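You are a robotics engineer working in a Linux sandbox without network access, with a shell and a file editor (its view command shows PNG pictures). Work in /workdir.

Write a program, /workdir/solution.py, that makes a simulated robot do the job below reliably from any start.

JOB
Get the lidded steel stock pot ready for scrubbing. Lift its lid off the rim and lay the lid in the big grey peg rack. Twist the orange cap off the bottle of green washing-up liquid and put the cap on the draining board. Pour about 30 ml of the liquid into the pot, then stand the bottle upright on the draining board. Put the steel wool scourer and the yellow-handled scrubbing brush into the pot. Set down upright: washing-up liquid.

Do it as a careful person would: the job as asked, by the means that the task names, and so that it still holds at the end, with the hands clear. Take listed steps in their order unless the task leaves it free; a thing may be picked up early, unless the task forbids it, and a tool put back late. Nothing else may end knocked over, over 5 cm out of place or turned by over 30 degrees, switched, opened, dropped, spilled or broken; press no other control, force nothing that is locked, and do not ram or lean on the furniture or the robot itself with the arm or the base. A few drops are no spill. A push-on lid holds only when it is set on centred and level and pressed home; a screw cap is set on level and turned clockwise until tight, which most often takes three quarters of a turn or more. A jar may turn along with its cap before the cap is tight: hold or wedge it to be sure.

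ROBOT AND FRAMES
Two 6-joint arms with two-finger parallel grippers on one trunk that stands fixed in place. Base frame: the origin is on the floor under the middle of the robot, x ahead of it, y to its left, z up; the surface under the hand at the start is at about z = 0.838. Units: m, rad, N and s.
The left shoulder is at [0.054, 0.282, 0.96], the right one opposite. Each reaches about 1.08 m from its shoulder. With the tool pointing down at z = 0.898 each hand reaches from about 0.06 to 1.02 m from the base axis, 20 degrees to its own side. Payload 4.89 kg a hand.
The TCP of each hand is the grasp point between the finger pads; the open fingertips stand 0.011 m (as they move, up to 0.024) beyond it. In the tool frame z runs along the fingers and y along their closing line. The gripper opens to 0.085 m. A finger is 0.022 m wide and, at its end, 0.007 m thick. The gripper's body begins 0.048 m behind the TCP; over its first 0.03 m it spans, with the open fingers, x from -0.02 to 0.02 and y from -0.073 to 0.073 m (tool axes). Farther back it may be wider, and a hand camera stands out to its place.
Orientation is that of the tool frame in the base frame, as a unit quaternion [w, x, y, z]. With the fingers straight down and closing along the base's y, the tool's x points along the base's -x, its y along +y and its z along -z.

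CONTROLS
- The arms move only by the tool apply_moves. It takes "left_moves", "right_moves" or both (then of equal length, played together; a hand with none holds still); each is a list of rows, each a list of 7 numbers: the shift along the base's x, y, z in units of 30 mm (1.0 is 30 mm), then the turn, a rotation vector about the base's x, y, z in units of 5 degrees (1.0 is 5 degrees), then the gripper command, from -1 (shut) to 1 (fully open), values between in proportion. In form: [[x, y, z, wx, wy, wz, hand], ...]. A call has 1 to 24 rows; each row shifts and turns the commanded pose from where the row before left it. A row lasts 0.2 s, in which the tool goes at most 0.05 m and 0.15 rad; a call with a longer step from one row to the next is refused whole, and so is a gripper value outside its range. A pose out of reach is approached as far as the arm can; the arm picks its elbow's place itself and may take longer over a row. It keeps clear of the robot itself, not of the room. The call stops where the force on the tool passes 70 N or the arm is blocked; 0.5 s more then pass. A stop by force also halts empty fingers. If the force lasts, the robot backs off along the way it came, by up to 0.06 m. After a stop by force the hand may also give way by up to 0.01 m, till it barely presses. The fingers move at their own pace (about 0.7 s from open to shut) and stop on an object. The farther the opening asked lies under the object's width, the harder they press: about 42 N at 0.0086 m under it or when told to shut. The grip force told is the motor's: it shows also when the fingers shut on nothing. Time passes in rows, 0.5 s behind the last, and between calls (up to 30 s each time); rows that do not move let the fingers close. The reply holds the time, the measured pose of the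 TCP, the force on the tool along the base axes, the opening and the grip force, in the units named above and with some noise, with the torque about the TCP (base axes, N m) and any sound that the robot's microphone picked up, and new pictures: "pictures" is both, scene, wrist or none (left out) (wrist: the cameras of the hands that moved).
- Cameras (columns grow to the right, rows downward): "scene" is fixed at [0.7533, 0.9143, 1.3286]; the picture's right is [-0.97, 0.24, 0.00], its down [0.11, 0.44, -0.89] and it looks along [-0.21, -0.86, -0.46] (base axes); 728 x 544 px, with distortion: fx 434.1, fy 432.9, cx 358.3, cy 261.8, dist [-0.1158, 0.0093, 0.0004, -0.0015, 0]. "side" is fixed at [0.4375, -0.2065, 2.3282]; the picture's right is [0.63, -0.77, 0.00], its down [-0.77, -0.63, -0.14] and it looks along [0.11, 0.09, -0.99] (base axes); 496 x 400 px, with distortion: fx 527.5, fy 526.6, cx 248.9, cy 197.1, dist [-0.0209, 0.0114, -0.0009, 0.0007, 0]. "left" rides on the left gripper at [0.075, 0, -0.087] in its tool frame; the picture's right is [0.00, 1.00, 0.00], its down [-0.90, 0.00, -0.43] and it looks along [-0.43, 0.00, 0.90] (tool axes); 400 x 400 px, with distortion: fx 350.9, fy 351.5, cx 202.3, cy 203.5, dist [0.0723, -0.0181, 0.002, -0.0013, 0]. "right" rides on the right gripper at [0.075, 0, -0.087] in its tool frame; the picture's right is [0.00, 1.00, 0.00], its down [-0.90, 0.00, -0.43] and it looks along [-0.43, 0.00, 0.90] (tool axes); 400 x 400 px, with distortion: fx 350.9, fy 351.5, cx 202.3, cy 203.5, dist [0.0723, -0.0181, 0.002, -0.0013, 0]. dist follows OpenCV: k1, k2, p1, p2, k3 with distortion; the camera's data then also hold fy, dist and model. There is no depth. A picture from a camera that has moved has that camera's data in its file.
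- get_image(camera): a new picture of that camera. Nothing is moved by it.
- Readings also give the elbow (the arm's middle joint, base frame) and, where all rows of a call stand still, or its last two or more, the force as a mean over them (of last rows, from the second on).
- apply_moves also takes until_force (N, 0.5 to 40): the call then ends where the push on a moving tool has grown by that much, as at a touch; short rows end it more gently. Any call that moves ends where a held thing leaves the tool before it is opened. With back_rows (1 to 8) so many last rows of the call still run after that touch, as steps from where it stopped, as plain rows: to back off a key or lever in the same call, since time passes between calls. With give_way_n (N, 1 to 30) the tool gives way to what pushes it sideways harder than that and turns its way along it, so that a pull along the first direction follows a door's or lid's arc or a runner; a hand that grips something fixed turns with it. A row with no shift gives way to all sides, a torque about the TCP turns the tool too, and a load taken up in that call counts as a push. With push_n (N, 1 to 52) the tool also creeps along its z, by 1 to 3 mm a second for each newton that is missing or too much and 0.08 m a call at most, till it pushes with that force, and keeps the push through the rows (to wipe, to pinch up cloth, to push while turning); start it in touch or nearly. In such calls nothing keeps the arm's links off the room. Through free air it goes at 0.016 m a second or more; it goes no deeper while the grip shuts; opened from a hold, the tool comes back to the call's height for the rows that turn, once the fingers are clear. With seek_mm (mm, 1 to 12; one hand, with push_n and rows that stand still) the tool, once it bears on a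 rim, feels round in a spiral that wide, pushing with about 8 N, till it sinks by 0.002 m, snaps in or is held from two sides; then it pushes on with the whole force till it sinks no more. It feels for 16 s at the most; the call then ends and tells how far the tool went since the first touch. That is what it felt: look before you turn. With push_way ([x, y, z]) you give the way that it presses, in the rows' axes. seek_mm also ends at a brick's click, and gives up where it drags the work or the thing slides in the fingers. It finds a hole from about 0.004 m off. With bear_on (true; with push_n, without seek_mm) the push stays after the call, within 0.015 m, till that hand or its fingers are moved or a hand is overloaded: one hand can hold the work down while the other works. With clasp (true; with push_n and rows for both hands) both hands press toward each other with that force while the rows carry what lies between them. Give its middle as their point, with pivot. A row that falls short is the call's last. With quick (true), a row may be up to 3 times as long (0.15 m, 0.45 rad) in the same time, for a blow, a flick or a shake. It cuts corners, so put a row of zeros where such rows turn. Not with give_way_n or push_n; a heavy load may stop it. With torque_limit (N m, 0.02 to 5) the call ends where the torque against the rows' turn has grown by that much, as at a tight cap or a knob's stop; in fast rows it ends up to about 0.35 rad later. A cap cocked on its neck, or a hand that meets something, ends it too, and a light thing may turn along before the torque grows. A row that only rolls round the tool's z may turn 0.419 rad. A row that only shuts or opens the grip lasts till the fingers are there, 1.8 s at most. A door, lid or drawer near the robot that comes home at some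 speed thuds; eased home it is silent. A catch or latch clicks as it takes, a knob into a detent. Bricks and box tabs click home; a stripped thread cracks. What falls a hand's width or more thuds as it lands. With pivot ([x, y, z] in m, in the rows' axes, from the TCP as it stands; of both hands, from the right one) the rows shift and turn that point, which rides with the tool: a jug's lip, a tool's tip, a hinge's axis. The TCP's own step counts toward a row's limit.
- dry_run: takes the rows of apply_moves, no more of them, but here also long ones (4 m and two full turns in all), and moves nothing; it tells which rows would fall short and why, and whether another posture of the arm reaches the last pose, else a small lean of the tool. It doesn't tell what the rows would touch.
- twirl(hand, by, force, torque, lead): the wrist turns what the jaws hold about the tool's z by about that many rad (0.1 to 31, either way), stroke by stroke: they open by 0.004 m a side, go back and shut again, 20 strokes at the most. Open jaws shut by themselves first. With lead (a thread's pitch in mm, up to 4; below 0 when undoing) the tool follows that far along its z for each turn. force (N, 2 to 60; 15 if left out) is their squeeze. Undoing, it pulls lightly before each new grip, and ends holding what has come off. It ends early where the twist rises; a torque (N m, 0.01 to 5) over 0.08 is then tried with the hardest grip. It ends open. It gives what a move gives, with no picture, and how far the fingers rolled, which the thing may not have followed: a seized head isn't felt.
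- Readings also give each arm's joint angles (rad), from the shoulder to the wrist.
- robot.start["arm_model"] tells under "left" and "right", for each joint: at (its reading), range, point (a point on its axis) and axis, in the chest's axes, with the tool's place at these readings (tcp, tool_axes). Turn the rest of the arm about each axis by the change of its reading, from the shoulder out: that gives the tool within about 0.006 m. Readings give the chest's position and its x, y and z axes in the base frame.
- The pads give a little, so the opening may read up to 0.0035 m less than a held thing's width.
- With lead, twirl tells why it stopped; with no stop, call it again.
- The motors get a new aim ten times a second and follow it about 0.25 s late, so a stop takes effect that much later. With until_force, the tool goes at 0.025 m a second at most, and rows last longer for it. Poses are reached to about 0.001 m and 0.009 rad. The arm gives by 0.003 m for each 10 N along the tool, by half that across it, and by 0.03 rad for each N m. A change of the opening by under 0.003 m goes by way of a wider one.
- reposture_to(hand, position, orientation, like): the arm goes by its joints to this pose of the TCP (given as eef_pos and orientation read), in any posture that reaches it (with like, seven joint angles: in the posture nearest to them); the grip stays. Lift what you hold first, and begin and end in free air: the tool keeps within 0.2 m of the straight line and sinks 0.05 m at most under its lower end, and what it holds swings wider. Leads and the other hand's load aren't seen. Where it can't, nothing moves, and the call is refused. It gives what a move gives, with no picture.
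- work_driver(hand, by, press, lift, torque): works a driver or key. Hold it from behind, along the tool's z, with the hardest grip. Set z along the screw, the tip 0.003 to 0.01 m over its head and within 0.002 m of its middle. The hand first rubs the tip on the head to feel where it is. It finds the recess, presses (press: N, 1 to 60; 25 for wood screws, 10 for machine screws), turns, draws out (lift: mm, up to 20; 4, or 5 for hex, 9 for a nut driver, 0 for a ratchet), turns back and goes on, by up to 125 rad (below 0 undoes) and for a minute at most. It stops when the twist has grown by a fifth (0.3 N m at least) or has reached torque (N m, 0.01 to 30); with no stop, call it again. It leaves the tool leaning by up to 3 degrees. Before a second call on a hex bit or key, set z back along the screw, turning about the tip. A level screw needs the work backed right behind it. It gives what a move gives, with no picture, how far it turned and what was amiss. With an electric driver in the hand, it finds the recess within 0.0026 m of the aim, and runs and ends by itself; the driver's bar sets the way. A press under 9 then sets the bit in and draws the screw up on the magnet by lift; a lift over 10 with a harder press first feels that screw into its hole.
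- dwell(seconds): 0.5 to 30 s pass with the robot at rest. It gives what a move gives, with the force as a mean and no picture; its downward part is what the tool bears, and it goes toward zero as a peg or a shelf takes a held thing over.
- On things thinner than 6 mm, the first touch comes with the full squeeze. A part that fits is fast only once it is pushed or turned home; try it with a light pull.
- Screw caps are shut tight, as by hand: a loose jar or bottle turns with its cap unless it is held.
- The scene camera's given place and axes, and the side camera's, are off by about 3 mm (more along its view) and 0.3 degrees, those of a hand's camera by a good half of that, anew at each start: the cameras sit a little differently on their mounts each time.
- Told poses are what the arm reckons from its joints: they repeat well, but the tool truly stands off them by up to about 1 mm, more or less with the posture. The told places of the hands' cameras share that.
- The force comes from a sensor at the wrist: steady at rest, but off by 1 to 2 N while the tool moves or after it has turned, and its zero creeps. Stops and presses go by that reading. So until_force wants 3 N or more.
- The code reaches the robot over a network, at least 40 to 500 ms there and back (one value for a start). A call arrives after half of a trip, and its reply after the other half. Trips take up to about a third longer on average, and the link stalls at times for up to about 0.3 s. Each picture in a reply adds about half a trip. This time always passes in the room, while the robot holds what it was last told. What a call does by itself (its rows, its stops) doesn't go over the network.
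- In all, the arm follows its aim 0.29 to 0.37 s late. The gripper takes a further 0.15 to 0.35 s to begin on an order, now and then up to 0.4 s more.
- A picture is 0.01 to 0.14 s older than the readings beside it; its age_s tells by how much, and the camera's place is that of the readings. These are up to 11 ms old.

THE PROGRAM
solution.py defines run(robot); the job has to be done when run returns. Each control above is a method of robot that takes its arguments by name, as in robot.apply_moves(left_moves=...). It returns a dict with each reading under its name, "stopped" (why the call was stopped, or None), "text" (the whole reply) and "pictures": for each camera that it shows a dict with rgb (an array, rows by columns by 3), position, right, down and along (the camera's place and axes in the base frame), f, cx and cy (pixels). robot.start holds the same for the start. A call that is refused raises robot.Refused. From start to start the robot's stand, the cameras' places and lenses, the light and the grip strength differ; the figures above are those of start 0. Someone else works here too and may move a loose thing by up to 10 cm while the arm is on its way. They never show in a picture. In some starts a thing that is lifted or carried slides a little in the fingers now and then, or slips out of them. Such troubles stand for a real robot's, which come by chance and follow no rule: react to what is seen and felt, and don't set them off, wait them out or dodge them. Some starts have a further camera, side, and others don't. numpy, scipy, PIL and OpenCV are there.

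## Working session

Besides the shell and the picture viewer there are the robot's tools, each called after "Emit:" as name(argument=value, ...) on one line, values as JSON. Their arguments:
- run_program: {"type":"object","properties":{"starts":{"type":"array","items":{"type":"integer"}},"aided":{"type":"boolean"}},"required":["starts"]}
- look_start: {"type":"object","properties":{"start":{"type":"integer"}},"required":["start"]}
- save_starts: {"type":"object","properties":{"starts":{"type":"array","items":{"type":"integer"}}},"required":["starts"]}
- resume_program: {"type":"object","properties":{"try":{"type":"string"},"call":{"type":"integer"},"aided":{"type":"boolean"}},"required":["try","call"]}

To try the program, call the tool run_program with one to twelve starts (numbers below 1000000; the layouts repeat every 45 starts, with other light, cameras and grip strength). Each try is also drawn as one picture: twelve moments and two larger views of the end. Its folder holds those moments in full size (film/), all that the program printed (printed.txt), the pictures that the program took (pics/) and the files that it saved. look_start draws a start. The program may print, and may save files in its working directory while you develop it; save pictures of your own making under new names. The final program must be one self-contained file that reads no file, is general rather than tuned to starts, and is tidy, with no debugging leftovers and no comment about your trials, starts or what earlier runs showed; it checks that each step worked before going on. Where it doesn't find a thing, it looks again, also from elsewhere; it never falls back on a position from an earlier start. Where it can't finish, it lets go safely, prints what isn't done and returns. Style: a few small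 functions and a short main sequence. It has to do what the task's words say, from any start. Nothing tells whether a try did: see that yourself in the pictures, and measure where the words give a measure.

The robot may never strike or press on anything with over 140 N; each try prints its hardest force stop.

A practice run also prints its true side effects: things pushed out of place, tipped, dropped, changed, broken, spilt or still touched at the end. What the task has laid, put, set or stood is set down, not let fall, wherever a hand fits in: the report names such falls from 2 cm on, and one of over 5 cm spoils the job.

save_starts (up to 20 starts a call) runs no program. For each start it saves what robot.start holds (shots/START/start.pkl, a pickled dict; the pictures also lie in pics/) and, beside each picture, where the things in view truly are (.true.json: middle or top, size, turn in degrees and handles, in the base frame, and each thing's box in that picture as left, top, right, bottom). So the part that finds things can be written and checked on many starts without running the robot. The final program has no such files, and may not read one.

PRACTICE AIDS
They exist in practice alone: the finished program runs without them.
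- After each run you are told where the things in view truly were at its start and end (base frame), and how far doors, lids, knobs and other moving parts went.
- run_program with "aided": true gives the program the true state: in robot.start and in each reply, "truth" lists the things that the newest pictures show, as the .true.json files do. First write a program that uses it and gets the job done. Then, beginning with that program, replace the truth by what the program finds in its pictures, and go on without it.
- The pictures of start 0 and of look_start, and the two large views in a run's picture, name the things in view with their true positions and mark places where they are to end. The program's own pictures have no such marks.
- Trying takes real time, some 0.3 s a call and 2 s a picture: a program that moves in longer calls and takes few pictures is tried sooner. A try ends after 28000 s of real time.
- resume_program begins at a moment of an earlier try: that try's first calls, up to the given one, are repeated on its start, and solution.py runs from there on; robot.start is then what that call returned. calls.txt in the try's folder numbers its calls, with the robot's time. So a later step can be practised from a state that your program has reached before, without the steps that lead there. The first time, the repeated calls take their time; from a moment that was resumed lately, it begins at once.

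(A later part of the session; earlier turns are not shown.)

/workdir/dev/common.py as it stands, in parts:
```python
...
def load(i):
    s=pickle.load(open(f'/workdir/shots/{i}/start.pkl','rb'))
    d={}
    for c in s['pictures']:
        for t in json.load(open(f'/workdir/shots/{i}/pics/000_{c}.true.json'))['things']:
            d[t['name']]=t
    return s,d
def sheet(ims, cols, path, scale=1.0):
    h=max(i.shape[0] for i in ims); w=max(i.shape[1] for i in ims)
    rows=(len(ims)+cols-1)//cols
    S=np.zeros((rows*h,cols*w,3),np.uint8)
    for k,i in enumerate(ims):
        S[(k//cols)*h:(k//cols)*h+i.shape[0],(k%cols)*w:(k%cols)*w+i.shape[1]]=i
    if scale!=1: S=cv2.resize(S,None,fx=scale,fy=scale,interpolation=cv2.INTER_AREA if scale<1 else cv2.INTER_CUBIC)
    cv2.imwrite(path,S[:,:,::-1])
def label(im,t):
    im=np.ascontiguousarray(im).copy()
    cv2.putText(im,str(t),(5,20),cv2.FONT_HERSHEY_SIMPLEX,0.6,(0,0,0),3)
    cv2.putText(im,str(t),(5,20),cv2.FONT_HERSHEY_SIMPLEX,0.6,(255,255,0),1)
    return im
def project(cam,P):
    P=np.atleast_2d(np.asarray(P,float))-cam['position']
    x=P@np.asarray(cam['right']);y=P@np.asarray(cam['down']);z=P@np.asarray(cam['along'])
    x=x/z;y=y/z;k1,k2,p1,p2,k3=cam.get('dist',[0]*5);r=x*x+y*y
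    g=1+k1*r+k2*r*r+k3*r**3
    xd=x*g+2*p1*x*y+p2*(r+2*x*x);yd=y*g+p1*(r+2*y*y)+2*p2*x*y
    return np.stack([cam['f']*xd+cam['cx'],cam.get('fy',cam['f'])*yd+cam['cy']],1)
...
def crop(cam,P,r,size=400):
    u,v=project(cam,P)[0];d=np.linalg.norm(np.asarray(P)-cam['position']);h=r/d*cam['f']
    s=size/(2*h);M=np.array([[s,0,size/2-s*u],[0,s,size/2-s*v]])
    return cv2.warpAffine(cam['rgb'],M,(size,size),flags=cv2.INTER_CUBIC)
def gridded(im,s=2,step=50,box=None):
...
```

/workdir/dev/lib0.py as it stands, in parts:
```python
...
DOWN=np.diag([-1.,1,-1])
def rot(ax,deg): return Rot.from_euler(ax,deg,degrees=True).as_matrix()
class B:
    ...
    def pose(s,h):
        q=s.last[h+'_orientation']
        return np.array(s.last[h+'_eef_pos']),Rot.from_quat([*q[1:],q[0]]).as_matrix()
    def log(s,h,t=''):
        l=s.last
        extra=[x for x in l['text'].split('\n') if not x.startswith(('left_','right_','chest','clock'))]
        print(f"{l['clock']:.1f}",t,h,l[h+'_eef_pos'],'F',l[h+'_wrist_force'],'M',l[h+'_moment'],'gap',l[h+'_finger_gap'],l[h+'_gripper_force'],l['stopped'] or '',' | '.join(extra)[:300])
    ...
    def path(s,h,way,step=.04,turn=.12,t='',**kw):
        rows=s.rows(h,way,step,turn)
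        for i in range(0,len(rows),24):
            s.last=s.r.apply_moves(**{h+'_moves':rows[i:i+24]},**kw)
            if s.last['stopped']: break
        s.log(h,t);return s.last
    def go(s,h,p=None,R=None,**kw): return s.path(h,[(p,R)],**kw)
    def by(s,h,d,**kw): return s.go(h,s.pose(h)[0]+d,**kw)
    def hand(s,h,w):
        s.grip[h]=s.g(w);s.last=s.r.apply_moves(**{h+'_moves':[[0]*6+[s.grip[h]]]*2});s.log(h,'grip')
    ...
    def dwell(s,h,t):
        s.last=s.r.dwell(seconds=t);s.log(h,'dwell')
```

```bash
cd /workdir; ls runs/002_start0 runs/002_start0/*/; cat runs/002_start0/printed.txt | cut -c1-400 | head -30; tail -5 runs/002_start0/calls.txt | cut -c1-200; cat >> dev/common.py <<'E'
import glob
def pic(path):
    c=json.load(open(path[:-4]+'.json'))
    c={k:(np.array(v) if isinstance(v,list) else v) for k,v in c.items()}
    c['rgb']=np.ascontiguousarray(cv2.imread(path)[:,:,::-1]);c['name']=os.path.basename(path)[:-4];c['path']=path
    t=path[:-4]+'.true.json'
    if os.path.exists(t): c['truth']={x['name']:x for x in json.load(open(t))['things']}
    return c
def pics(run,pat='*'):
    return [pic(p) for p in sorted(glob.glob(f'/workdir/runs/{run}*/pics/{pat}.png')) if os.path.exists(p[:-4]+'.json')]
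E
cd dev; python3 -c "
from common import *
P=[p for p in pics('002') if p['rgb'].shape[1]==400][2:]
sheet([label(p['rgb'],p['name']) for p in P],5,'../view/crops.png')"
```

```text
runs/002_start0:
calls.txt
film
film.png
pics
printed.txt
solution.py

runs/002_start0/film/:
00_0s.png
01_6s.png
02_12s.png
03_19s.png
04_24s.png
05_30s.png
06_36s.png
07_40s.png
08_46s.png
09_50s.png
10_56s.png
11_57s.png

runs/002_start0/pics/:
000_left.json
000_left.png
000_right.json
000_right.png
000_scene.json
000_scene.png
000_side.json
000_side.png
002_right.json
002_right.png
004_right.json
004_right.png
007_right.json
007_right.png
009_right.json
009_right.png
013_left.json
013_left.png
015_left.json
015_left.png
016_left.json
016_left.png
018_left.json
018_left.png
025_left.json
025_left.png
029_left.json
029_left.png
031_left.json
031_left.png
036_left.json
036_left.png
037_scene.json
037_scene.png
041_left.json
041_left.png
043_scene.json
043_scene.png
048_left.json
048_left.png
[{'name': 'stock pot lid', 'centre': [0.596, 0.313, 0.768], 'size': [0.245, 0.245, 0.06], 'yaw': -90.0, 'tilt': 3, 'foot_top_z': [0.728, 0.808], 'handles': [[0.594, 0.312, 0.792]]}, {'name': 'grey peg rack', 'top': [0.634, -0.316, 0.852], 'size': [0.45, 0.45], 'yaw': -90.0}, {'name': 'washing-up liquid', 'centre': [0.63, 0.01, 0.96], 'size': [0.086, 0.057, 0.241], 'yaw': -90.0, 'tilt': 0, 'foot_to
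1.5  right [0.4987, -0.2, 1.3002] F [-1.0, 0.6, 0.1] M [-0.04, -0.15, 0.02] gap 0.0853 0.0  right joints allow a turn about the tool's z of: [2.793, -3.142]
3.6  right [0.5515, -0.0195, 1.2496] F [-0.4, -0.3, -0.2] M [0.06, -0.07, -0.04] gap 0.0853 0.0  right joints allow a turn about the tool's z of: [2.618, -3.491]
6.3  right [0.6001, -0.3013, 1.1504] F [0.0, -0.5, 0.5] M [0.08, 0.02, 0.0] gap 0.0853 0.0  right joints allow a turn about the tool's z of: [2.967, -2.967]
8.0  right [0.6197, -0.3797, 1.12] F [-0.1, -0.1, 0.4] M [0.01, 0.01, -0.02] gap 0.0853 0.1  right joints allow a turn about the tool's z of: [3.142, -2.793]
10.8  right [0.3008, -0.3299, 1.1989] F [0.1, -0.4, 0.2] M [0.08, 0.01, -0.01] gap 0.0853 0.1  right joints allow a turn about the tool's z of: [3.142, -2.793]
12.2  left [0.4994, 0.3199, 1.2502] F [-0.7, -0.5, -0.7] M [0.08, -0.04, -0.01] gap 0.0853 0.1  left joints allow a turn about the tool's z of: [2.967, -2.967]
14.7  left [0.5797, 0.32, 1.0008] F [-0.1, -0.5, -0.4] M [0.08, 0.03, 0.0] gap 0.0853 0.0  left joints allow a turn about the tool's z of: [2.967, -2.967]
dict_keys(['stopped', 'text', 'taken', 'truth', 'pictures']) taken
16.6  left [0.5941, 0.312, 0.9199] F [0.2, -0.2, 0.1] M [0.04, 0.04, 0.01] gap 0.0853 0.2  left joints allow a turn about the tool's z of: [2.967, -2.967]
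18.6 dwell left [0.5943, 0.3121, 0.9199] F [0.2, -0.1, -0.1] M [0.03, 0.04, 0.01] gap 0.0853 0.0  
20.3 dwell left [0.5943, 0.3121, 0.92] F [0.1, -0.3, 0.0] M [0.05, 0.02, 0.02] gap 0.0853 0.0  
24.0 dwell left [0.5943, 0.3121, 0.92] F [0.0, -0.1, -0.1] M [0.02, -0.01, 0.0] gap 0.0853 0.0  
25.2  left [0.594, 0.3123, 0.8498] F [0.1, -0.4, 0.0] M [0.06, 0.04, 0.0] gap 0.0853 0.1  left joints allow a turn about the tool's z of: [2.967, -2.967]
27.0 grip left [0.594, 0.3123, 0.8498] F [0.1, 0.1, -0.5] M [0.0, 0.03, 0.0] gap 0.0706 0.1  left joints allow a turn about the tool's z of: [2.967, -2.967]
29.9  left [0.5945, 0.3118, 0.7966] F [-0.1, 0.2, 0.1] M [-0.04, -0.03, 0.02] gap 0.0706 0.0  left joints allow a turn about the tool's z of: [2.967, -2.967]
32.6 grip left [0.5945, 0.3121, 0.7971] F [3.0, 0.6, 0.2] M [-0.07, -0.02, 0.0] gap 0.0407 41.7  left joints allow a turn about the tool's z of: [2.967, -2.967]
34.5  left [0.5941, 0.3116, 0.8266] F [0.3, 0.0, -3.5] M [-0.02, 0.04, -0.01] gap 0.0407 41.6  left joints allow a turn about the tool's z of: [2.967, -2.967]
36.1 dwell left [0.5942, 0.3115, 0.8266] F [-0.1, 0.1, -3.2] M [-0.03, -0.01, 0.0] gap 0.0407 41.4  
39.3  left [0.5303, 0.3001, 1.1906] F [-0.2, 0.0, -3.2] M [-0.01, -0.05, 0.0] gap 0.0407 41.8  left joints allow a turn about the tool's z of: [2.967, -2.967]
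41.6 dwell left [0.5305, 0.3002, 1.1903] F [-0.1, 0.0, -3.4] M [-0.01, -0.02, 0.01] gap 0.0407 41.1  
45.7  left [0.5501, -0.2302, 1.061] F [-0.5, 0.0, -2.7] M [0.0, -0.08, 0.01] gap 0.0407 41.2  left joints allow a turn about the tool's z of: [3.665, -2.269]
50.1  left [0.5506, -0.2307, 0.9868] F [0.2, 0.1, -2.1] M [-0.06, 0.02, -0.02] gap 0.0407 41.5 stopped in row 3 (left hand): the force on the tool changed by as much as was asked; the commanded pose now lies on the row's line, as far along as the tool got left joints allow a turn about the tool's z of: [3.665, -2.269] | stopped in row 3 (left hand): the force on the tool changed by as much as was 
52.1 dwell left [0.5509, -0.2295, 0.9868] F [0.3, -0.2, -3.2] M [0.0, 0.03, 0.0] gap 0.0407 41.4  
54.1 grip left [0.551, -0.2295, 0.9867] F [0.2, -0.2, 0.0] M [0.02, 0.04, 0.0] gap 0.0853 0.1  left joints allow a turn about the tool's z of: [3.665, -2.269]
56.2  left [0.4993, -0.15, 1.1899] F [0.7, -0.7, -0.5] M [0.09, 0.08, 0.0] gap 0.0853 0.0  left joints allow a turn about the tool's z of: [3.665, -2.269]
36 50.3 s get_image
37 52.1 s dwell
38 54.1 s apply_moves
39 56.2 s apply_moves
40 56.4 s get_image
```

View /workdir/view/crops.png

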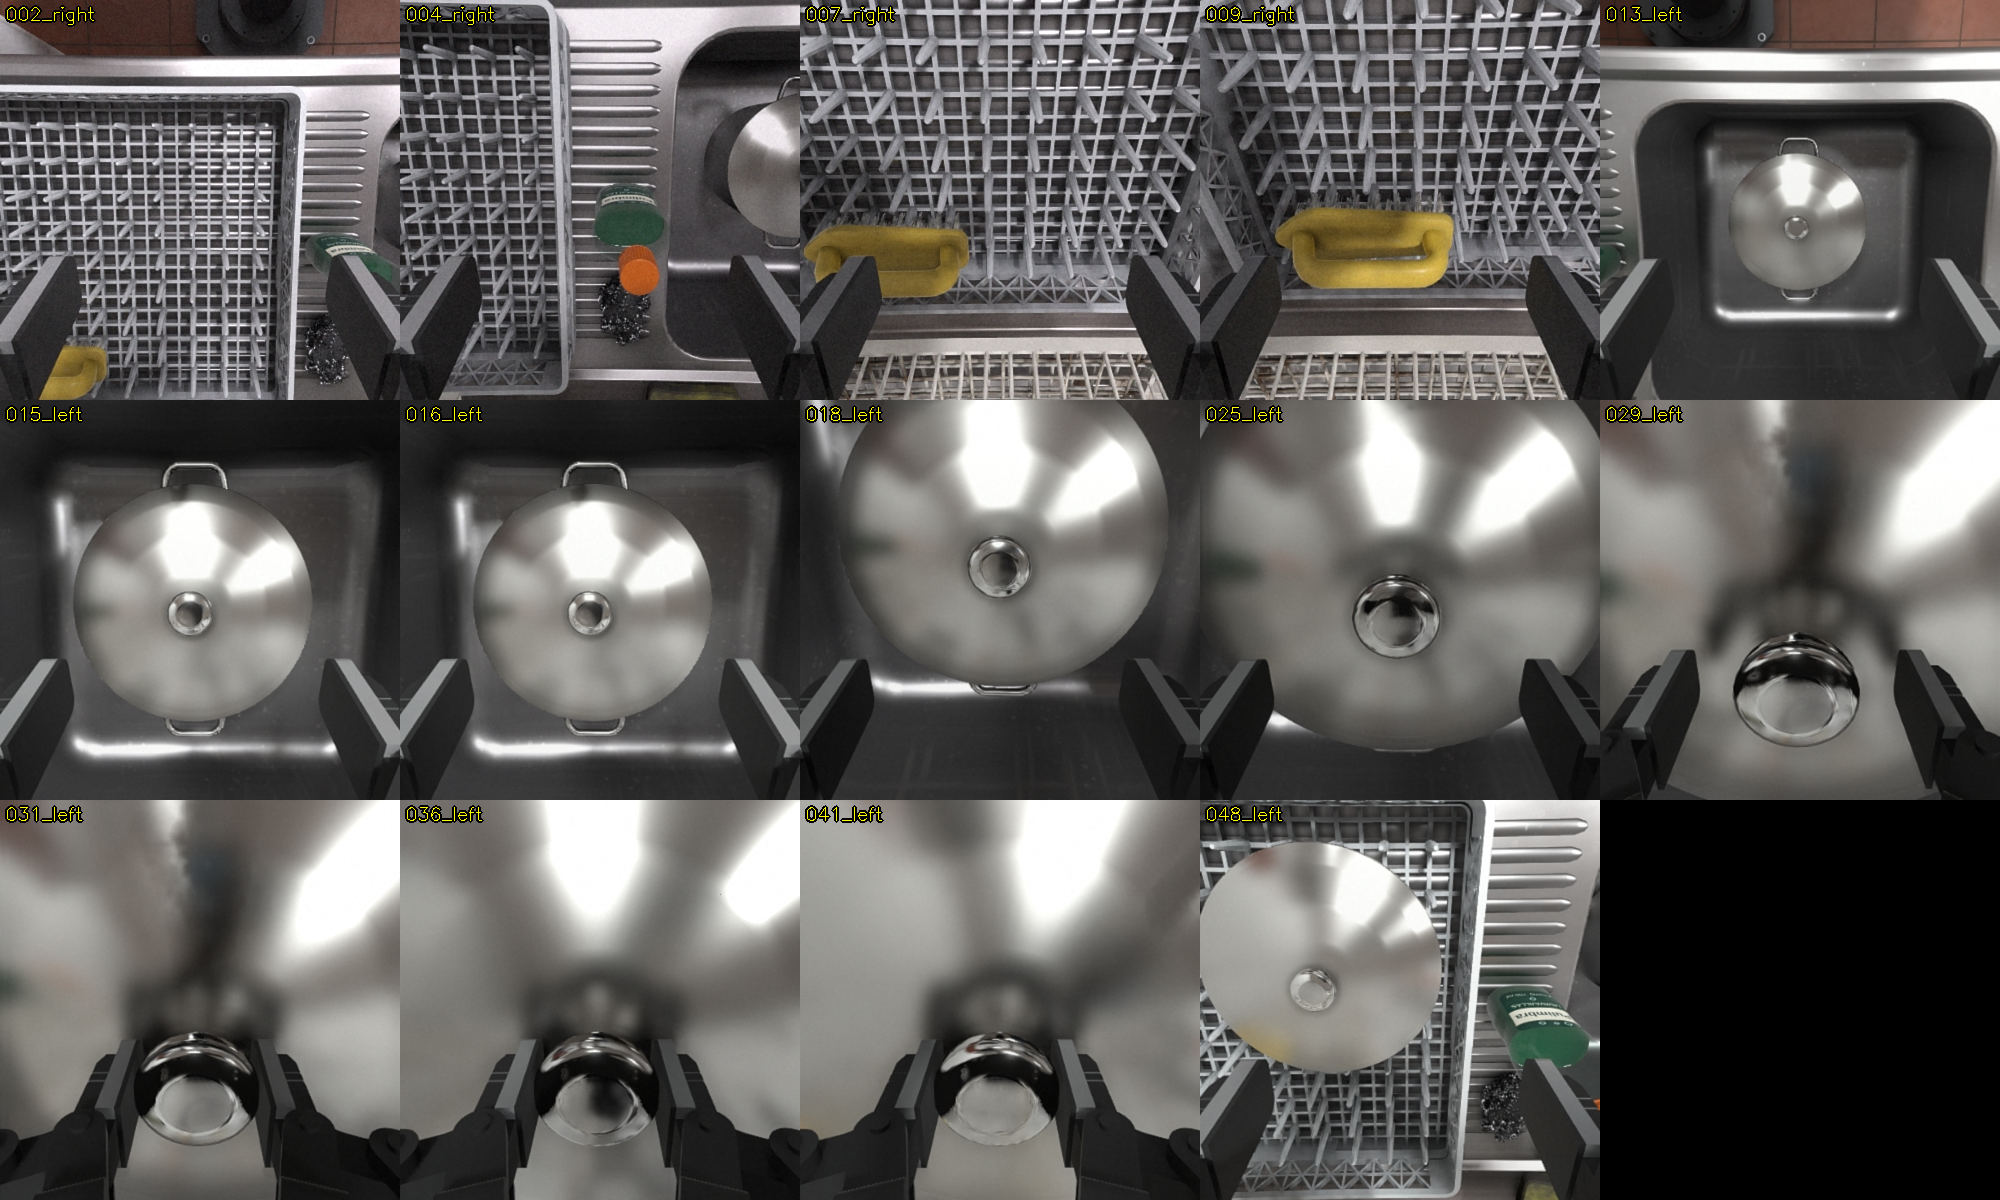

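```bash
cd /workdir; sed -i "s/('left_','right_','chest','clock')/('left','right','chest','clock','stopped')/" dev/lib0.py; cat > dev/e2.py <<'E'
def tr(r,*names):
    for t in r.get('truth',[]):
        if t['name'] in names: print('   T',t['name'],t.get('centre'),t.get('yaw'),t.get('tilt'),{k:v for k,v in t.items() if k not in('name','centre','yaw','tilt','size','box','handles','foot_top_z')})
def run(robot):
    b=B(robot);L,R='left','right'
    S=rot('z',-90)@DOWN;H=rot('x',-70)@S
    b.path(L,[([.5,.25,1.19],DOWN),([.63,.2,1.1],S),([.63,.16,1.0],H)]);b.pic(L)
    b.go(L,[.63,.09,1.0],H);b.pic(L)
    b.go(R,[.45,.01,1.02],rot('y',-65)@DOWN);b.pic(R)
    b.go(L,[.63,.09,.945],H)
    b.go(L,[.63,.018,.945],H,until_force=3);b.pic(L);tr(robot.get_image(camera=R),'washing-up liquid','lid')
    b.hand(L,0);b.pic(L);tr(robot.get_image(camera=R),'washing-up liquid','lid')
    b.path(R,[([.5,.01,1.15],DOWN),([.63,.01,1.14],DOWN)]);b.pic(R)
    b.hand(R,.05)
    b.go(R,[.63,.01,1.078],DOWN,until_force=5);b.pic(R)
    b.last=robot.twirl(hand=R,by=-14,force=30,torque=2.0,lead=-3);b.log(R,'twirl');b.log(L);print(b.last['text'],b.last.keys())
    tr(robot.get_image(camera=R),'washing-up liquid','lid');b.pic('scene')
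E
cat dev/lib0.py dev/e2.py > solution.py
```

```text
(no output)
```

Emit:
resume_program(try="002_start0", call=40, aided=true)

```text
start 0: the program ran to its end; ended at 113 s after 22 calls; force stops 0; side effects: dish soap is still touched; dish soap/cap is still touched; picture: runs/003_start0/film.png
truly, at the start (base frame, m): stock pot lid middle [0.596, 0.313, 0.768], turned -90.0 degrees; grey peg rack top [0.634, -0.316, 0.852], turned -90.0 degrees; washing-up liquid middle [0.63, 0.01, 0.96], turned -90.0 degrees; stock pot middle [0.604, 0.317, 0.65], turned 0.0 degrees; draining board top [0.64, -0.25, 0.84], turned -90.0 degrees; steel wool scourer middle [0.8, 0.01, 0.854], turned 0.0 degrees; scrubbing brush middle [0.76, -0.417, 0.967], turned -90.0 degrees; lid middle [0.63, 0.01, 1.071], turned -90.0 degrees
truly, at the end (base frame, m): stock pot lid middle [0.551, -0.229, 0.955], turned -90.0 degrees; grey peg rack top [0.634, -0.316, 0.852], turned -90.0 degrees; washing-up liquid middle [0.63, 0.01, 0.96], turned -90.0 degrees; stock pot middle [0.604, 0.317, 0.65], turned 0.0 degrees; draining board top [0.64, -0.25, 0.84], turned -90.0 degrees; steel wool scourer middle [0.8, 0.01, 0.854], turned 0.0 degrees; stock pot top [0.609, 0.319, 0.559], turned 0.0 degrees; scrubbing brush middle [0.76, -0.417, 0.967], turned -90.0 degrees; lid middle [0.63, 0.01, 1.08], turned -90.0 degrees; grey peg rack middle [0.634, -0.316, 0.891], turned -90.0 degrees; green-backed sponge middle [0.988, 0.065, 1.025]; worn yellow sponge middle [0.982, 0.126, 0.862]
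truly, parts that move: swing spout turns from 0 (shut) to 125 (open) degrees: 0 at the start, 0 to 0 on the way, 0 at the end; spout tap lever turns from 0 (shut) to 100 (open) degrees: 0 at the start, 0 to 0 on the way, 0 at the end; cold tap lever turns from 0 (shut) to 100 (open) degrees: 100 at the start, 100 to 100 on the way, 100 at the end; soap button slides from 0 (shut) to 12 (open) mm: -0 at the start, -0 to -0 on the way, -0 at the end
.06, 0.34, 0.25] gap 0.0853 0.1  
71.7  left [0.6304, 0.0893, 0.9451] F [4.1, 2.9, -2.4] M [-0.44, 0.17, -0.57] gap 0.0853 0.1  
75.3  left [0.6299, 0.0173, 0.9453] F [0.2, 0.6, -0.2] M [-0.06, 0.01, -0.04] gap 0.0853 0.0  
   T washing-up liquid [0.63, 0.01, 0.96] -90.0 0 {}
   T lid [0.63, 0.01, 1.071] -90.0 0 {}
78.3 grip left [0.6301, 0.0175, 0.9455] F [-0.1, -0.3, -0.1] M [-0.13, -0.02, -0.02] gap 0.0544 41.7  
   T washing-up liquid [0.63, 0.01, 0.96] -90.0 0 {}
   T lid [0.63, 0.01, 1.071] -90.0 0 {}
82.4  right [0.6301, 0.0097, 1.1403] F [-0.6, 0.0, 0.4] M [0.03, -0.09, -0.02] gap 0.0853 0.1  
84.5 grip right [0.63, 0.0096, 1.1401] F [-0.5, 0.1, 0.4] M [0.0, -0.08, 0.0] gap 0.0504 0.1  
87.8  right [0.6303, 0.0101, 1.0781] F [0.1, 0.1, -0.1] M [-0.01, 0.0, 0.01] gap 0.0504 0.0  
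112.4 twirl right [0.6302, 0.0102, 1.0872] F [3.4, -5.0, 1.7] M [0.69, 0.39, -0.02] gap 0.0324 41.9 it has come off its thread and is still held fingers rolled: -6.283 | strokes: 3
112.4  left [0.6302, 0.0177, 0.9455] F [-0.2, 0.0, -0.3] M [-0.09, 0.03, -0.06] gap 0.0544 41.3 it has come off its thread and is still held fingers rolled: -6.283 | strokes: 3
clock: 112.4
left_eef_pos: [0.6302, 0.0177, 0.9455]
left_orientation: [0.405, 0.58, 0.579, -0.405]
left_wrist_force: [-0.2, 0.0, -0.3]
left_moment: [-0.09, 0.03, -0.06]
left_finger_gap: 0.0544
left_gripper_force: 41.3
left_joint angles: [0.072, 0.588, 0.0, 1.869, 2.642, 0.356, -1.374]
left_elbow: [0.2939, 0.3957, 1.314]
right_eef_pos: [0.6302, 0.0102, 1.0872]
right_orientation: [0.002, 1.0, 0.001, 0.002]
right_wrist_force: [3.4, -5.0, 1.7]
right_moment: [0.69, 0.39, -0.02]
right_finger_gap: 0.0324
right_gripper_force: 41.9
right_joint angles: [0.459, 0.515, 0.0, 1.058, 1.574, 1.576, -2.684]
right_elbow: [0.2451, -0.3209, 1.3299]
chest position: [-0.0001, 0.0, 0.9599]
chest axes: [[1.0, 0.0, 0.0], [0.0, 1.0, 0.0], [0.0, 0.0, 1.0]]
fingers rolled: -6.283
strokes: 3
stopped: it has come off its thread and is still held dict_keys(['stopped', 'text', 'clock', 'left_eef_pos', 'left_orientation', 'left_wrist_force', 'left_moment', 'left_finger_gap', 'left_gripper_force', 'left_joint angles', 'left_elbow', 'right_eef_pos', 'right_orientation', 'right_wrist_force', 'right_moment', 'right_finger_gap', 'right_gripper_force', 'right_joint angles', 'right_elbow', 'chest position', 'chest axes', 'fingers rolled', 'strokes', 'truth', 'pictures'])
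   T washing-up liquid [0.63, 0.01, 0.96] -90.0 0 {}
   T lid [0.63, 0.01, 1.08] -90.0 0 {}
```

```bash
cd /workdir; head -6 runs/003_start0/printed.txt | cut -c1-300; tail -4 runs/003_start0/calls.txt; cd dev; python3 -c "
from common import *
A=pics('003');P=[p for p in A if p['rgb'].shape[1]==400][-10:]
sheet([label(p['rgb'],p['name']) for p in P]+[crop(A[-1],[.63,.05,1.0],.25)]+[cv2.resize(cv2.imread(f)[:,:,::-1],(400,300)) for f in sorted(glob.glob('../runs/003*/film/*'))[2:6]],5,'../view/crops.png')"
```

```text
65.3  left [0.631, 0.1605, 1.0008] F [4.0, 2.8, -2.8] M [-0.51, 0.18, -0.55] gap 0.0853 0.0  
66.8  left [0.6294, 0.0902, 0.9992] F [4.2, 3.0, -3.1] M [-0.55, 0.18, -0.58] gap 0.0853 0.1  
70.2  right [0.4502, 0.01, 1.0202] F [0.9, -2.1, 2.2] M [0.06, 0.34, 0.25] gap 0.0853 0.1  
71.7  left [0.6304, 0.0893, 0.9451] F [4.1, 2.9, -2.4] M [-0.44, 0.17, -0.57] gap 0.0853 0.1  
75.3  left [0.6299, 0.0173, 0.9453] F [0.2, 0.6, -0.2] M [-0.06, 0.01, -0.04] gap 0.0853 0.0  
   T washing-up liquid [0.63, 0.01, 0.96] -90.0 0 {}
59 88.0 s get_image
60 112.4 s twirl
61 112.6 s get_image
62 112.8 s get_image
```

View /workdir/view/crops.png

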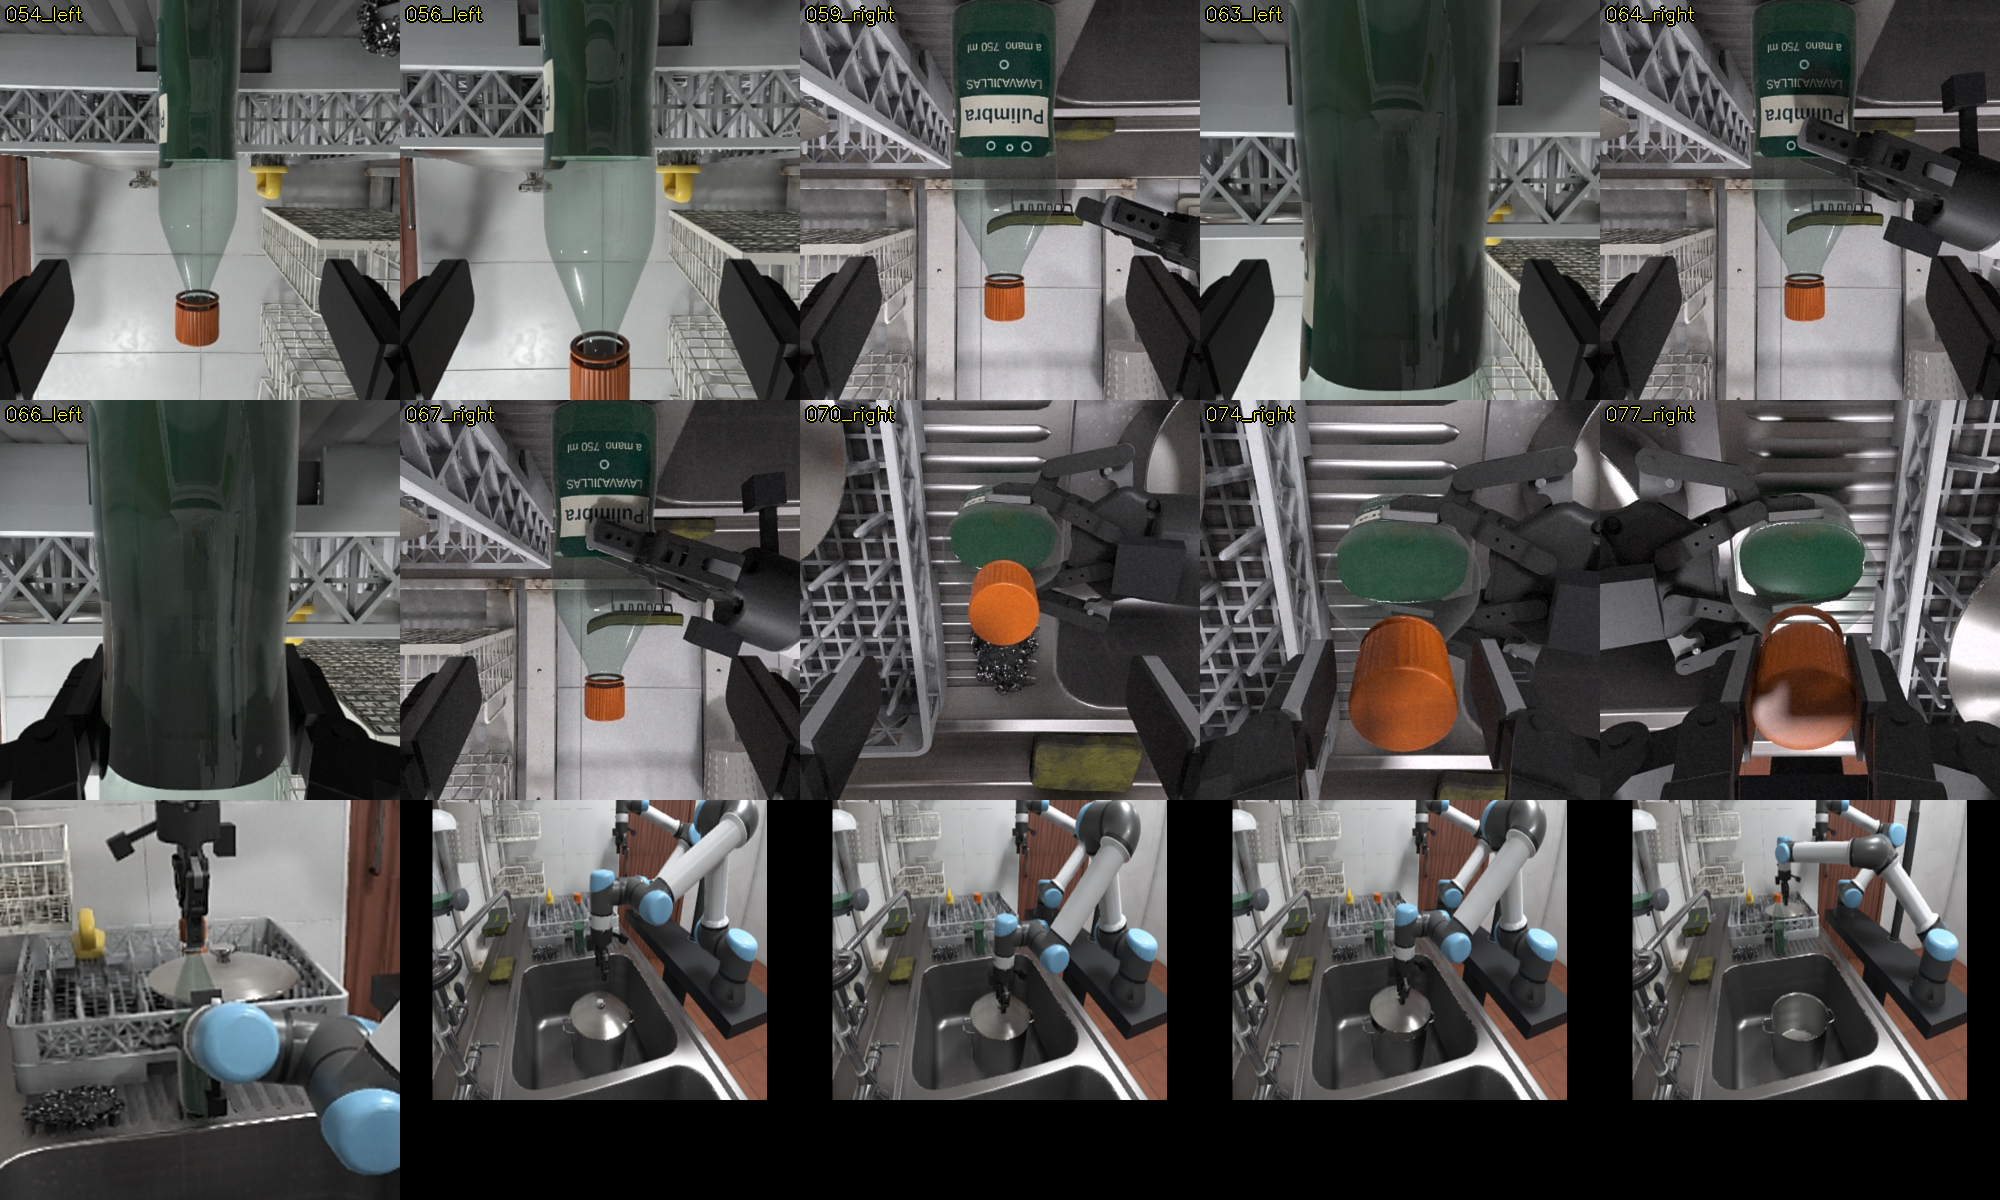

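```bash
cd /workdir; sed -n '1,3p' dev/e2.py >> dev/lib0.py; cd dev; python3 -c "
from common import *
np.set_printoptions(precision=4,suppress=True)
l=pic('../runs/003_start0/pics/054_left.png');r=pic('../runs/003_start0/pics/059_right.png')
def rect(cam,ax):
    U,Z=np.meshgrid(np.arange(-.06,.06,.00025),np.arange(1.1,.83,-.00025))
    P=np.stack([.63+U*(ax==0),.01+U*(ax==1),Z],-1).reshape(-1,3)
    uv=project(cam,P).reshape(*U.shape,2).astype(np.float32)
    return cv2.remap(cam['rgb'],uv[...,0],uv[...,1],cv2.INTER_CUBIC)
sheet([gridded(rect(l,0),1,40),gridded(rect(r,1),1,40)],2,'../view/crops.png')
"
```

```text
(no output)
```

View /workdir/view/crops.png

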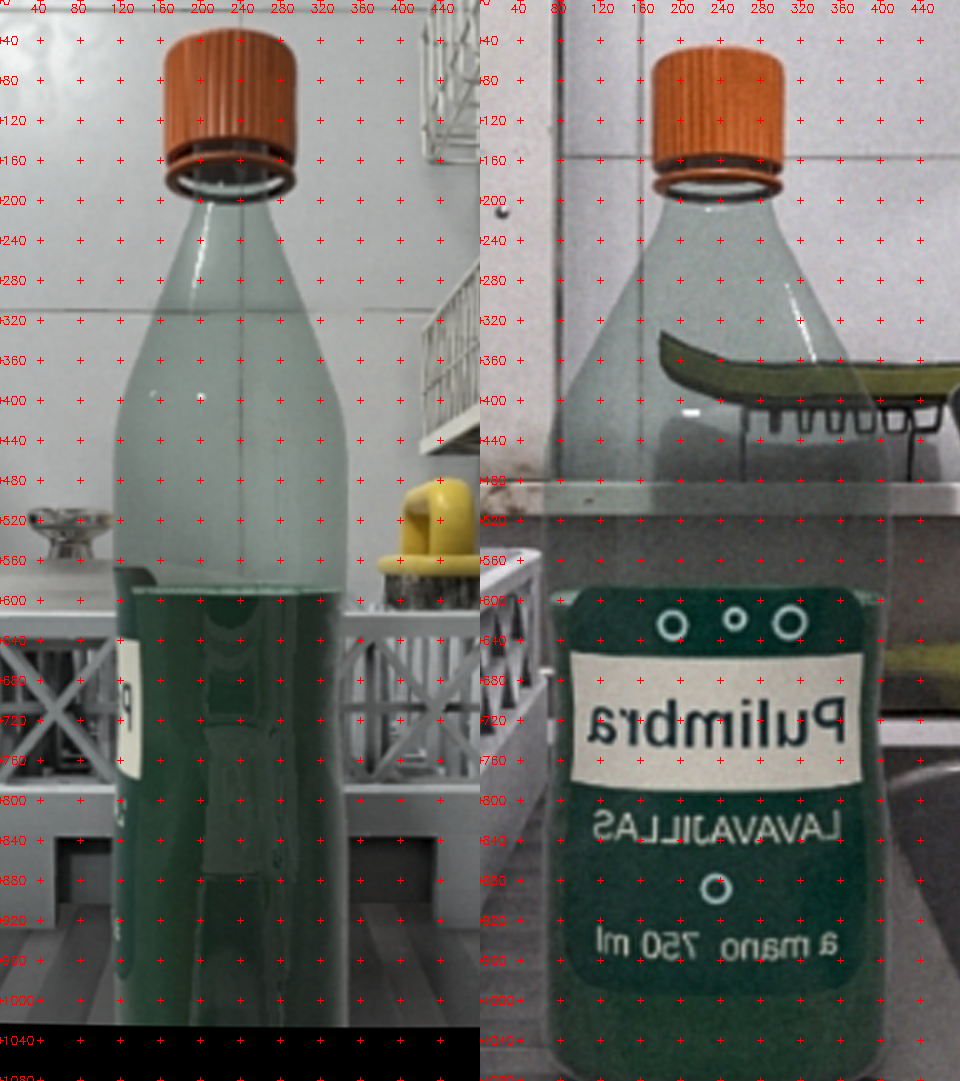

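```bash
cd /workdir; cat > dev/e3.py <<'E'
def run(robot):
    b=B(robot);L,R='left','right'
    S=rot('z',-90)@DOWN;H=rot('x',-70)@S
    b.by(R,[0,0,.04],step=.01)
    b.path(R,[([.56,.01,1.13],rot('z',90)@DOWN),([.48,.02,1.05],DOWN),([.46,.02,.89],DOWN)],turn=.14);b.pic(R)
    b.go(R,[.46,.02,.85],until_force=4)
    b.hand(R,.05)
    b.by(R,[0,0,.13]);b.hand(R,.085)
    tr(robot.get_image(camera=R),'lid')
    b.path(R,[([.42,.0,1.05],rot('y',-30)@DOWN)])
    b.dwell(L,2)
    P,Q=b.pose(L);m=Q.T@(np.array([.63,.01,1.081])-P);print('m',m)
    b.by(L,[0,0,.03],step=.01);b.dwell(L,2);b.pic(L)
    def at(mouth,t):
        Rr=rot('x',t)@H
        return np.array(mouth)-Rr@m,Rr
    M=[.6,.32,.87]
    b.path(L,[at([.62,.2,1.13],0),at([.6,.32,1.1],20),at([.6,.32,1.03],35),at([.6,.32,.95],50),at(M,65)],step=.02,turn=.06)
    b.go(R,[.5,.2,.98],rot('z',45)@rot('y',-45)@DOWN)
    for t in (65,72,76,78,80,81,82):
        b.path(L,[at(M,t)],turn=.02,t=t);b.pic(R);b.dwell(L,2);b.pic(R)
        if t>76: b.pic(L)
    tr(robot.get_image(camera='scene'),'washing-up liquid','stock pot')
    b.path(L,[at(M,65)],turn=.1);b.dwell(L,2);b.pic(R)
    b.go(R,[.42,.0,1.05],rot('y',-30)@DOWN)
    b.path(L,[at([.6,.32,.95],50),at([.6,.32,1.03],35),at([.6,.32,1.1],20),at([.62,.2,1.13],0),at([.63,.01,1.111],0)],step=.02,turn=.06)
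    b.dwell(L,2);b.pic(L)
E
cat dev/lib0.py dev/e3.py > solution.py
```

```text
(no output)
```

Emit:
resume_program(try="003_start0", call=60, aided=true)

```text
start 0: the program ran to its end; ended at 200 s after 58 calls; force stops 0; side effects: dish soap is still touched; picture: runs/004_start0/film.png
truly, at the start (base frame, m): stock pot lid middle [0.596, 0.313, 0.768], turned -90.0 degrees; grey peg rack top [0.634, -0.316, 0.852], turned -90.0 degrees; washing-up liquid middle [0.63, 0.01, 0.96], turned -90.0 degrees; stock pot middle [0.604, 0.317, 0.65], turned 0.0 degrees; draining board top [0.64, -0.25, 0.84], turned -90.0 degrees; steel wool scourer middle [0.8, 0.01, 0.854], turned 0.0 degrees; scrubbing brush middle [0.76, -0.417, 0.967], turned -90.0 degrees; lid middle [0.63, 0.01, 1.071], turned -90.0 degrees
truly, at the end (base frame, m): stock pot lid middle [0.551, -0.229, 0.955], turned -90.0 degrees; washing-up liquid middle [0.629, 0.011, 0.99], turned -89.0 degrees; stock pot middle [0.604, 0.317, 0.65], turned 0.0 degrees; steel wool scourer middle [0.8, 0.01, 0.854], turned 0.0 degrees; scrubbing brush middle [0.76, -0.417, 0.967], turned -90.0 degrees; lid middle [0.46, 0.02, 0.853], turned 90.0 degrees; grey peg rack middle [0.634, -0.316, 0.891], turned -90.0 degrees; green-backed sponge middle [0.988, 0.065, 1.025]; worn yellow sponge middle [0.982, 0.126, 0.862]
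truly, parts that move: swing spout turns from 0 (shut) to 125 (open) degrees: 0 at the start, 0 to 0 on the way, 0 at the end; soap button slides from 0 (shut) to 12 (open) mm: -0 at the start, -0 to -0 on the way, -0 at the end; cold tap lever turns from 0 (shut) to 100 (open) degrees: 100 at the start, 100 to 100 on the way, 100 at the end; spout tap lever turns from 0 (shut) to 100 (open) degrees: 0 at the start, 0 to 0 on the way, 0 at the end
455] F [-0.5, 1.4, -0.4] M [-0.05, 0.05, -0.02] gap 0.0544 42.0  
m [-0.13    0.0001 -0.039 ]
135.3  left [0.6305, 0.0183, 0.9753] F [-0.2, 0.0, -5.3] M [-0.05, -0.02, 0.02] gap 0.0544 41.6  
137.9 dwell left [0.6304, 0.018, 0.9753] F [0.0, 0.1, -5.3] M [-0.05, -0.01, -0.02] gap 0.0544 41.5  
146.7  left [0.5992, 0.4458, 0.8201] F [-3.9, 0.1, -3.1] M [-0.06, -0.51, 0.05] gap 0.0544 41.8  
148.9  right [0.5006, 0.2006, 0.98] F [0.7, -3.8, 0.7] M [0.32, 0.1, 0.29] gap 0.0853 0.0  
149.9 65 left [0.6003, 0.4465, 0.8196] F [-4.3, 0.4, -3.5] M [-0.13, -0.55, 0.07] gap 0.0544 41.3  
152.9 dwell left [0.6003, 0.4465, 0.8197] F [-4.1, 0.4, -3.6] M [-0.11, -0.53, 0.07] gap 0.0544 41.5  
155.4 72 left [0.5994, 0.4516, 0.8356] F [-4.7, 0.2, -3.8] M [-0.09, -0.61, -0.03] gap 0.0544 41.9  
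158.3 dwell left [0.5994, 0.4515, 0.8354] F [-4.5, 0.3, -3.9] M [-0.11, -0.58, -0.02] gap 0.0544 41.6  
160.2 76 left [0.5999, 0.4529, 0.8459] F [-4.8, 0.4, -4.1] M [-0.14, -0.64, -0.05] gap 0.0544 41.4  
163.2 dwell left [0.5998, 0.4534, 0.8454] F [-5.1, 0.2, -3.6] M [-0.1, -0.66, -0.08] gap 0.0544 42.0  
164.7 78 left [0.5999, 0.454, 0.8498] F [-4.8, 0.6, -3.5] M [-0.2, -0.62, -0.07] gap 0.0544 41.5  
167.6 dwell left [0.5999, 0.4542, 0.8498] F [-5.0, 0.5, -3.7] M [-0.17, -0.64, -0.07] gap 0.0544 41.8  
169.4 80 left [0.6002, 0.4543, 0.8542] F [-4.9, 0.2, -3.4] M [-0.13, -0.62, -0.11] gap 0.0544 42.3  
172.3 dwell left [0.6003, 0.4542, 0.854] F [-5.1, 0.1, -3.8] M [-0.11, -0.66, -0.11] gap 0.0544 41.9  
173.9 81 left [0.5997, 0.4554, 0.8564] F [-4.9, 0.0, -3.7] M [-0.1, -0.62, -0.12] gap 0.0544 42.1  
176.9 dwell left [0.5997, 0.4554, 0.8563] F [-4.8, 0.3, -3.4] M [-0.15, -0.61, -0.13] gap 0.0544 41.7  
178.4 82 left [0.5995, 0.4555, 0.8585] F [-5.1, 0.1, -3.6] M [-0.12, -0.65, -0.15] gap 0.0544 42.1  
181.4 dwell left [0.5996, 0.4555, 0.8585] F [-4.9, 0.4, -3.4] M [-0.14, -0.62, -0.14] gap 0.0544 41.6  
   T washing-up liquid [0.599, 0.44, 0.853] -89.0 72 {}
   T stock pot [0.604, 0.317, 0.65] 0.0 3 {}
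183.7  left [0.6005, 0.446, 0.8207] F [-4.0, 0.3, -3.0] M [-0.06, -0.53, 0.08] gap 0.0544 41.5  
186.3 dwell left [0.6006, 0.4462, 0.8202] F [-4.1, 0.3, -3.4] M [-0.11, -0.53, 0.06] gap 0.0544 41.7  
188.8  right [0.4199, 0.0003, 1.0498] F [0.5, -0.6, 0.6] M [0.06, 0.1, 0.03] gap 0.0853 0.0  
197.2  left [0.6286, 0.0172, 0.9752] F [-0.1, 0.8, -5.2] M [-0.03, 0.0, 0.01] gap 0.0544 42.0  
199.9 dwell left [0.6288, 0.018, 0.975] F [-0.1, 0.2, -5.2] M [0.0, 0.0, 0.02] gap 0.0544 42.0
```

```bash
cd /workdir; head -9 runs/004_start0/printed.txt | cut -c1-200; cd dev; python3 -c "
from common import *
A=pics('004');P=[p for p in A if p['rgb'].shape[1]==400]
print([p['name'] for p in P])
P=P[-22:];P=[P[0]]+P[3:]
sheet([label(p['rgb'],p['name']) for p in P],5,'../view/crops.png')"
```

```text
114.2  right [0.6305, 0.0101, 1.1265] F [2.7, -5.0, 1.7] M [0.69, 0.28, -0.04] gap 0.0324 41.7  
121.5  right [0.4592, 0.0202, 0.8899] F [0.5, -0.4, -0.1] M [0.05, 0.09, 0.02] gap 0.0324 41.6  
124.1  right [0.46, 0.0199, 0.8633] F [-0.2, 0.1, 0.2] M [0.02, -0.06, 0.0] gap 0.0324 42.4 stopped in row 1 (right hand): the force on the tool changed by as much as was asked; the commanded pose now
125.7 grip right [0.46, 0.0199, 0.8633] F [0.1, -0.5, 0.2] M [0.09, 0.01, 0.0] gap 0.05 0.0  
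127.2  right [0.4592, 0.0196, 0.9934] F [-0.2, -0.4, -0.2] M [0.07, -0.03, 0.0] gap 0.05 0.1  
128.8 grip right [0.4593, 0.0197, 0.9933] F [0.1, -0.4, -0.5] M [0.06, 0.01, 0.0] gap 0.0853 0.0  
   T lid [0.46, 0.02, 0.853] 90.0 0 {}
131.0  right [0.4197, -0.0006, 1.0499] F [0.5, -0.6, 0.7] M [0.06, 0.12, 0.03] gap 0.0853 0.0  
133.7 dwell left [0.6301, 0.0179, 0.9455] F [-0.5, 1.4, -0.4] M [-0.05, 0.05, -0.02] gap 0.0544 42.0  
['083_right', '089_right', '095_left', '101_right', '104_right', '106_right', '108_right', '110_right', '113_right', '115_right', '117_right', '118_left', '120_right', '123_right', '124_left', '126_right', '128_right', '129_left', '131_right', '133_right', '135_left', '139_right', '145_left']
```

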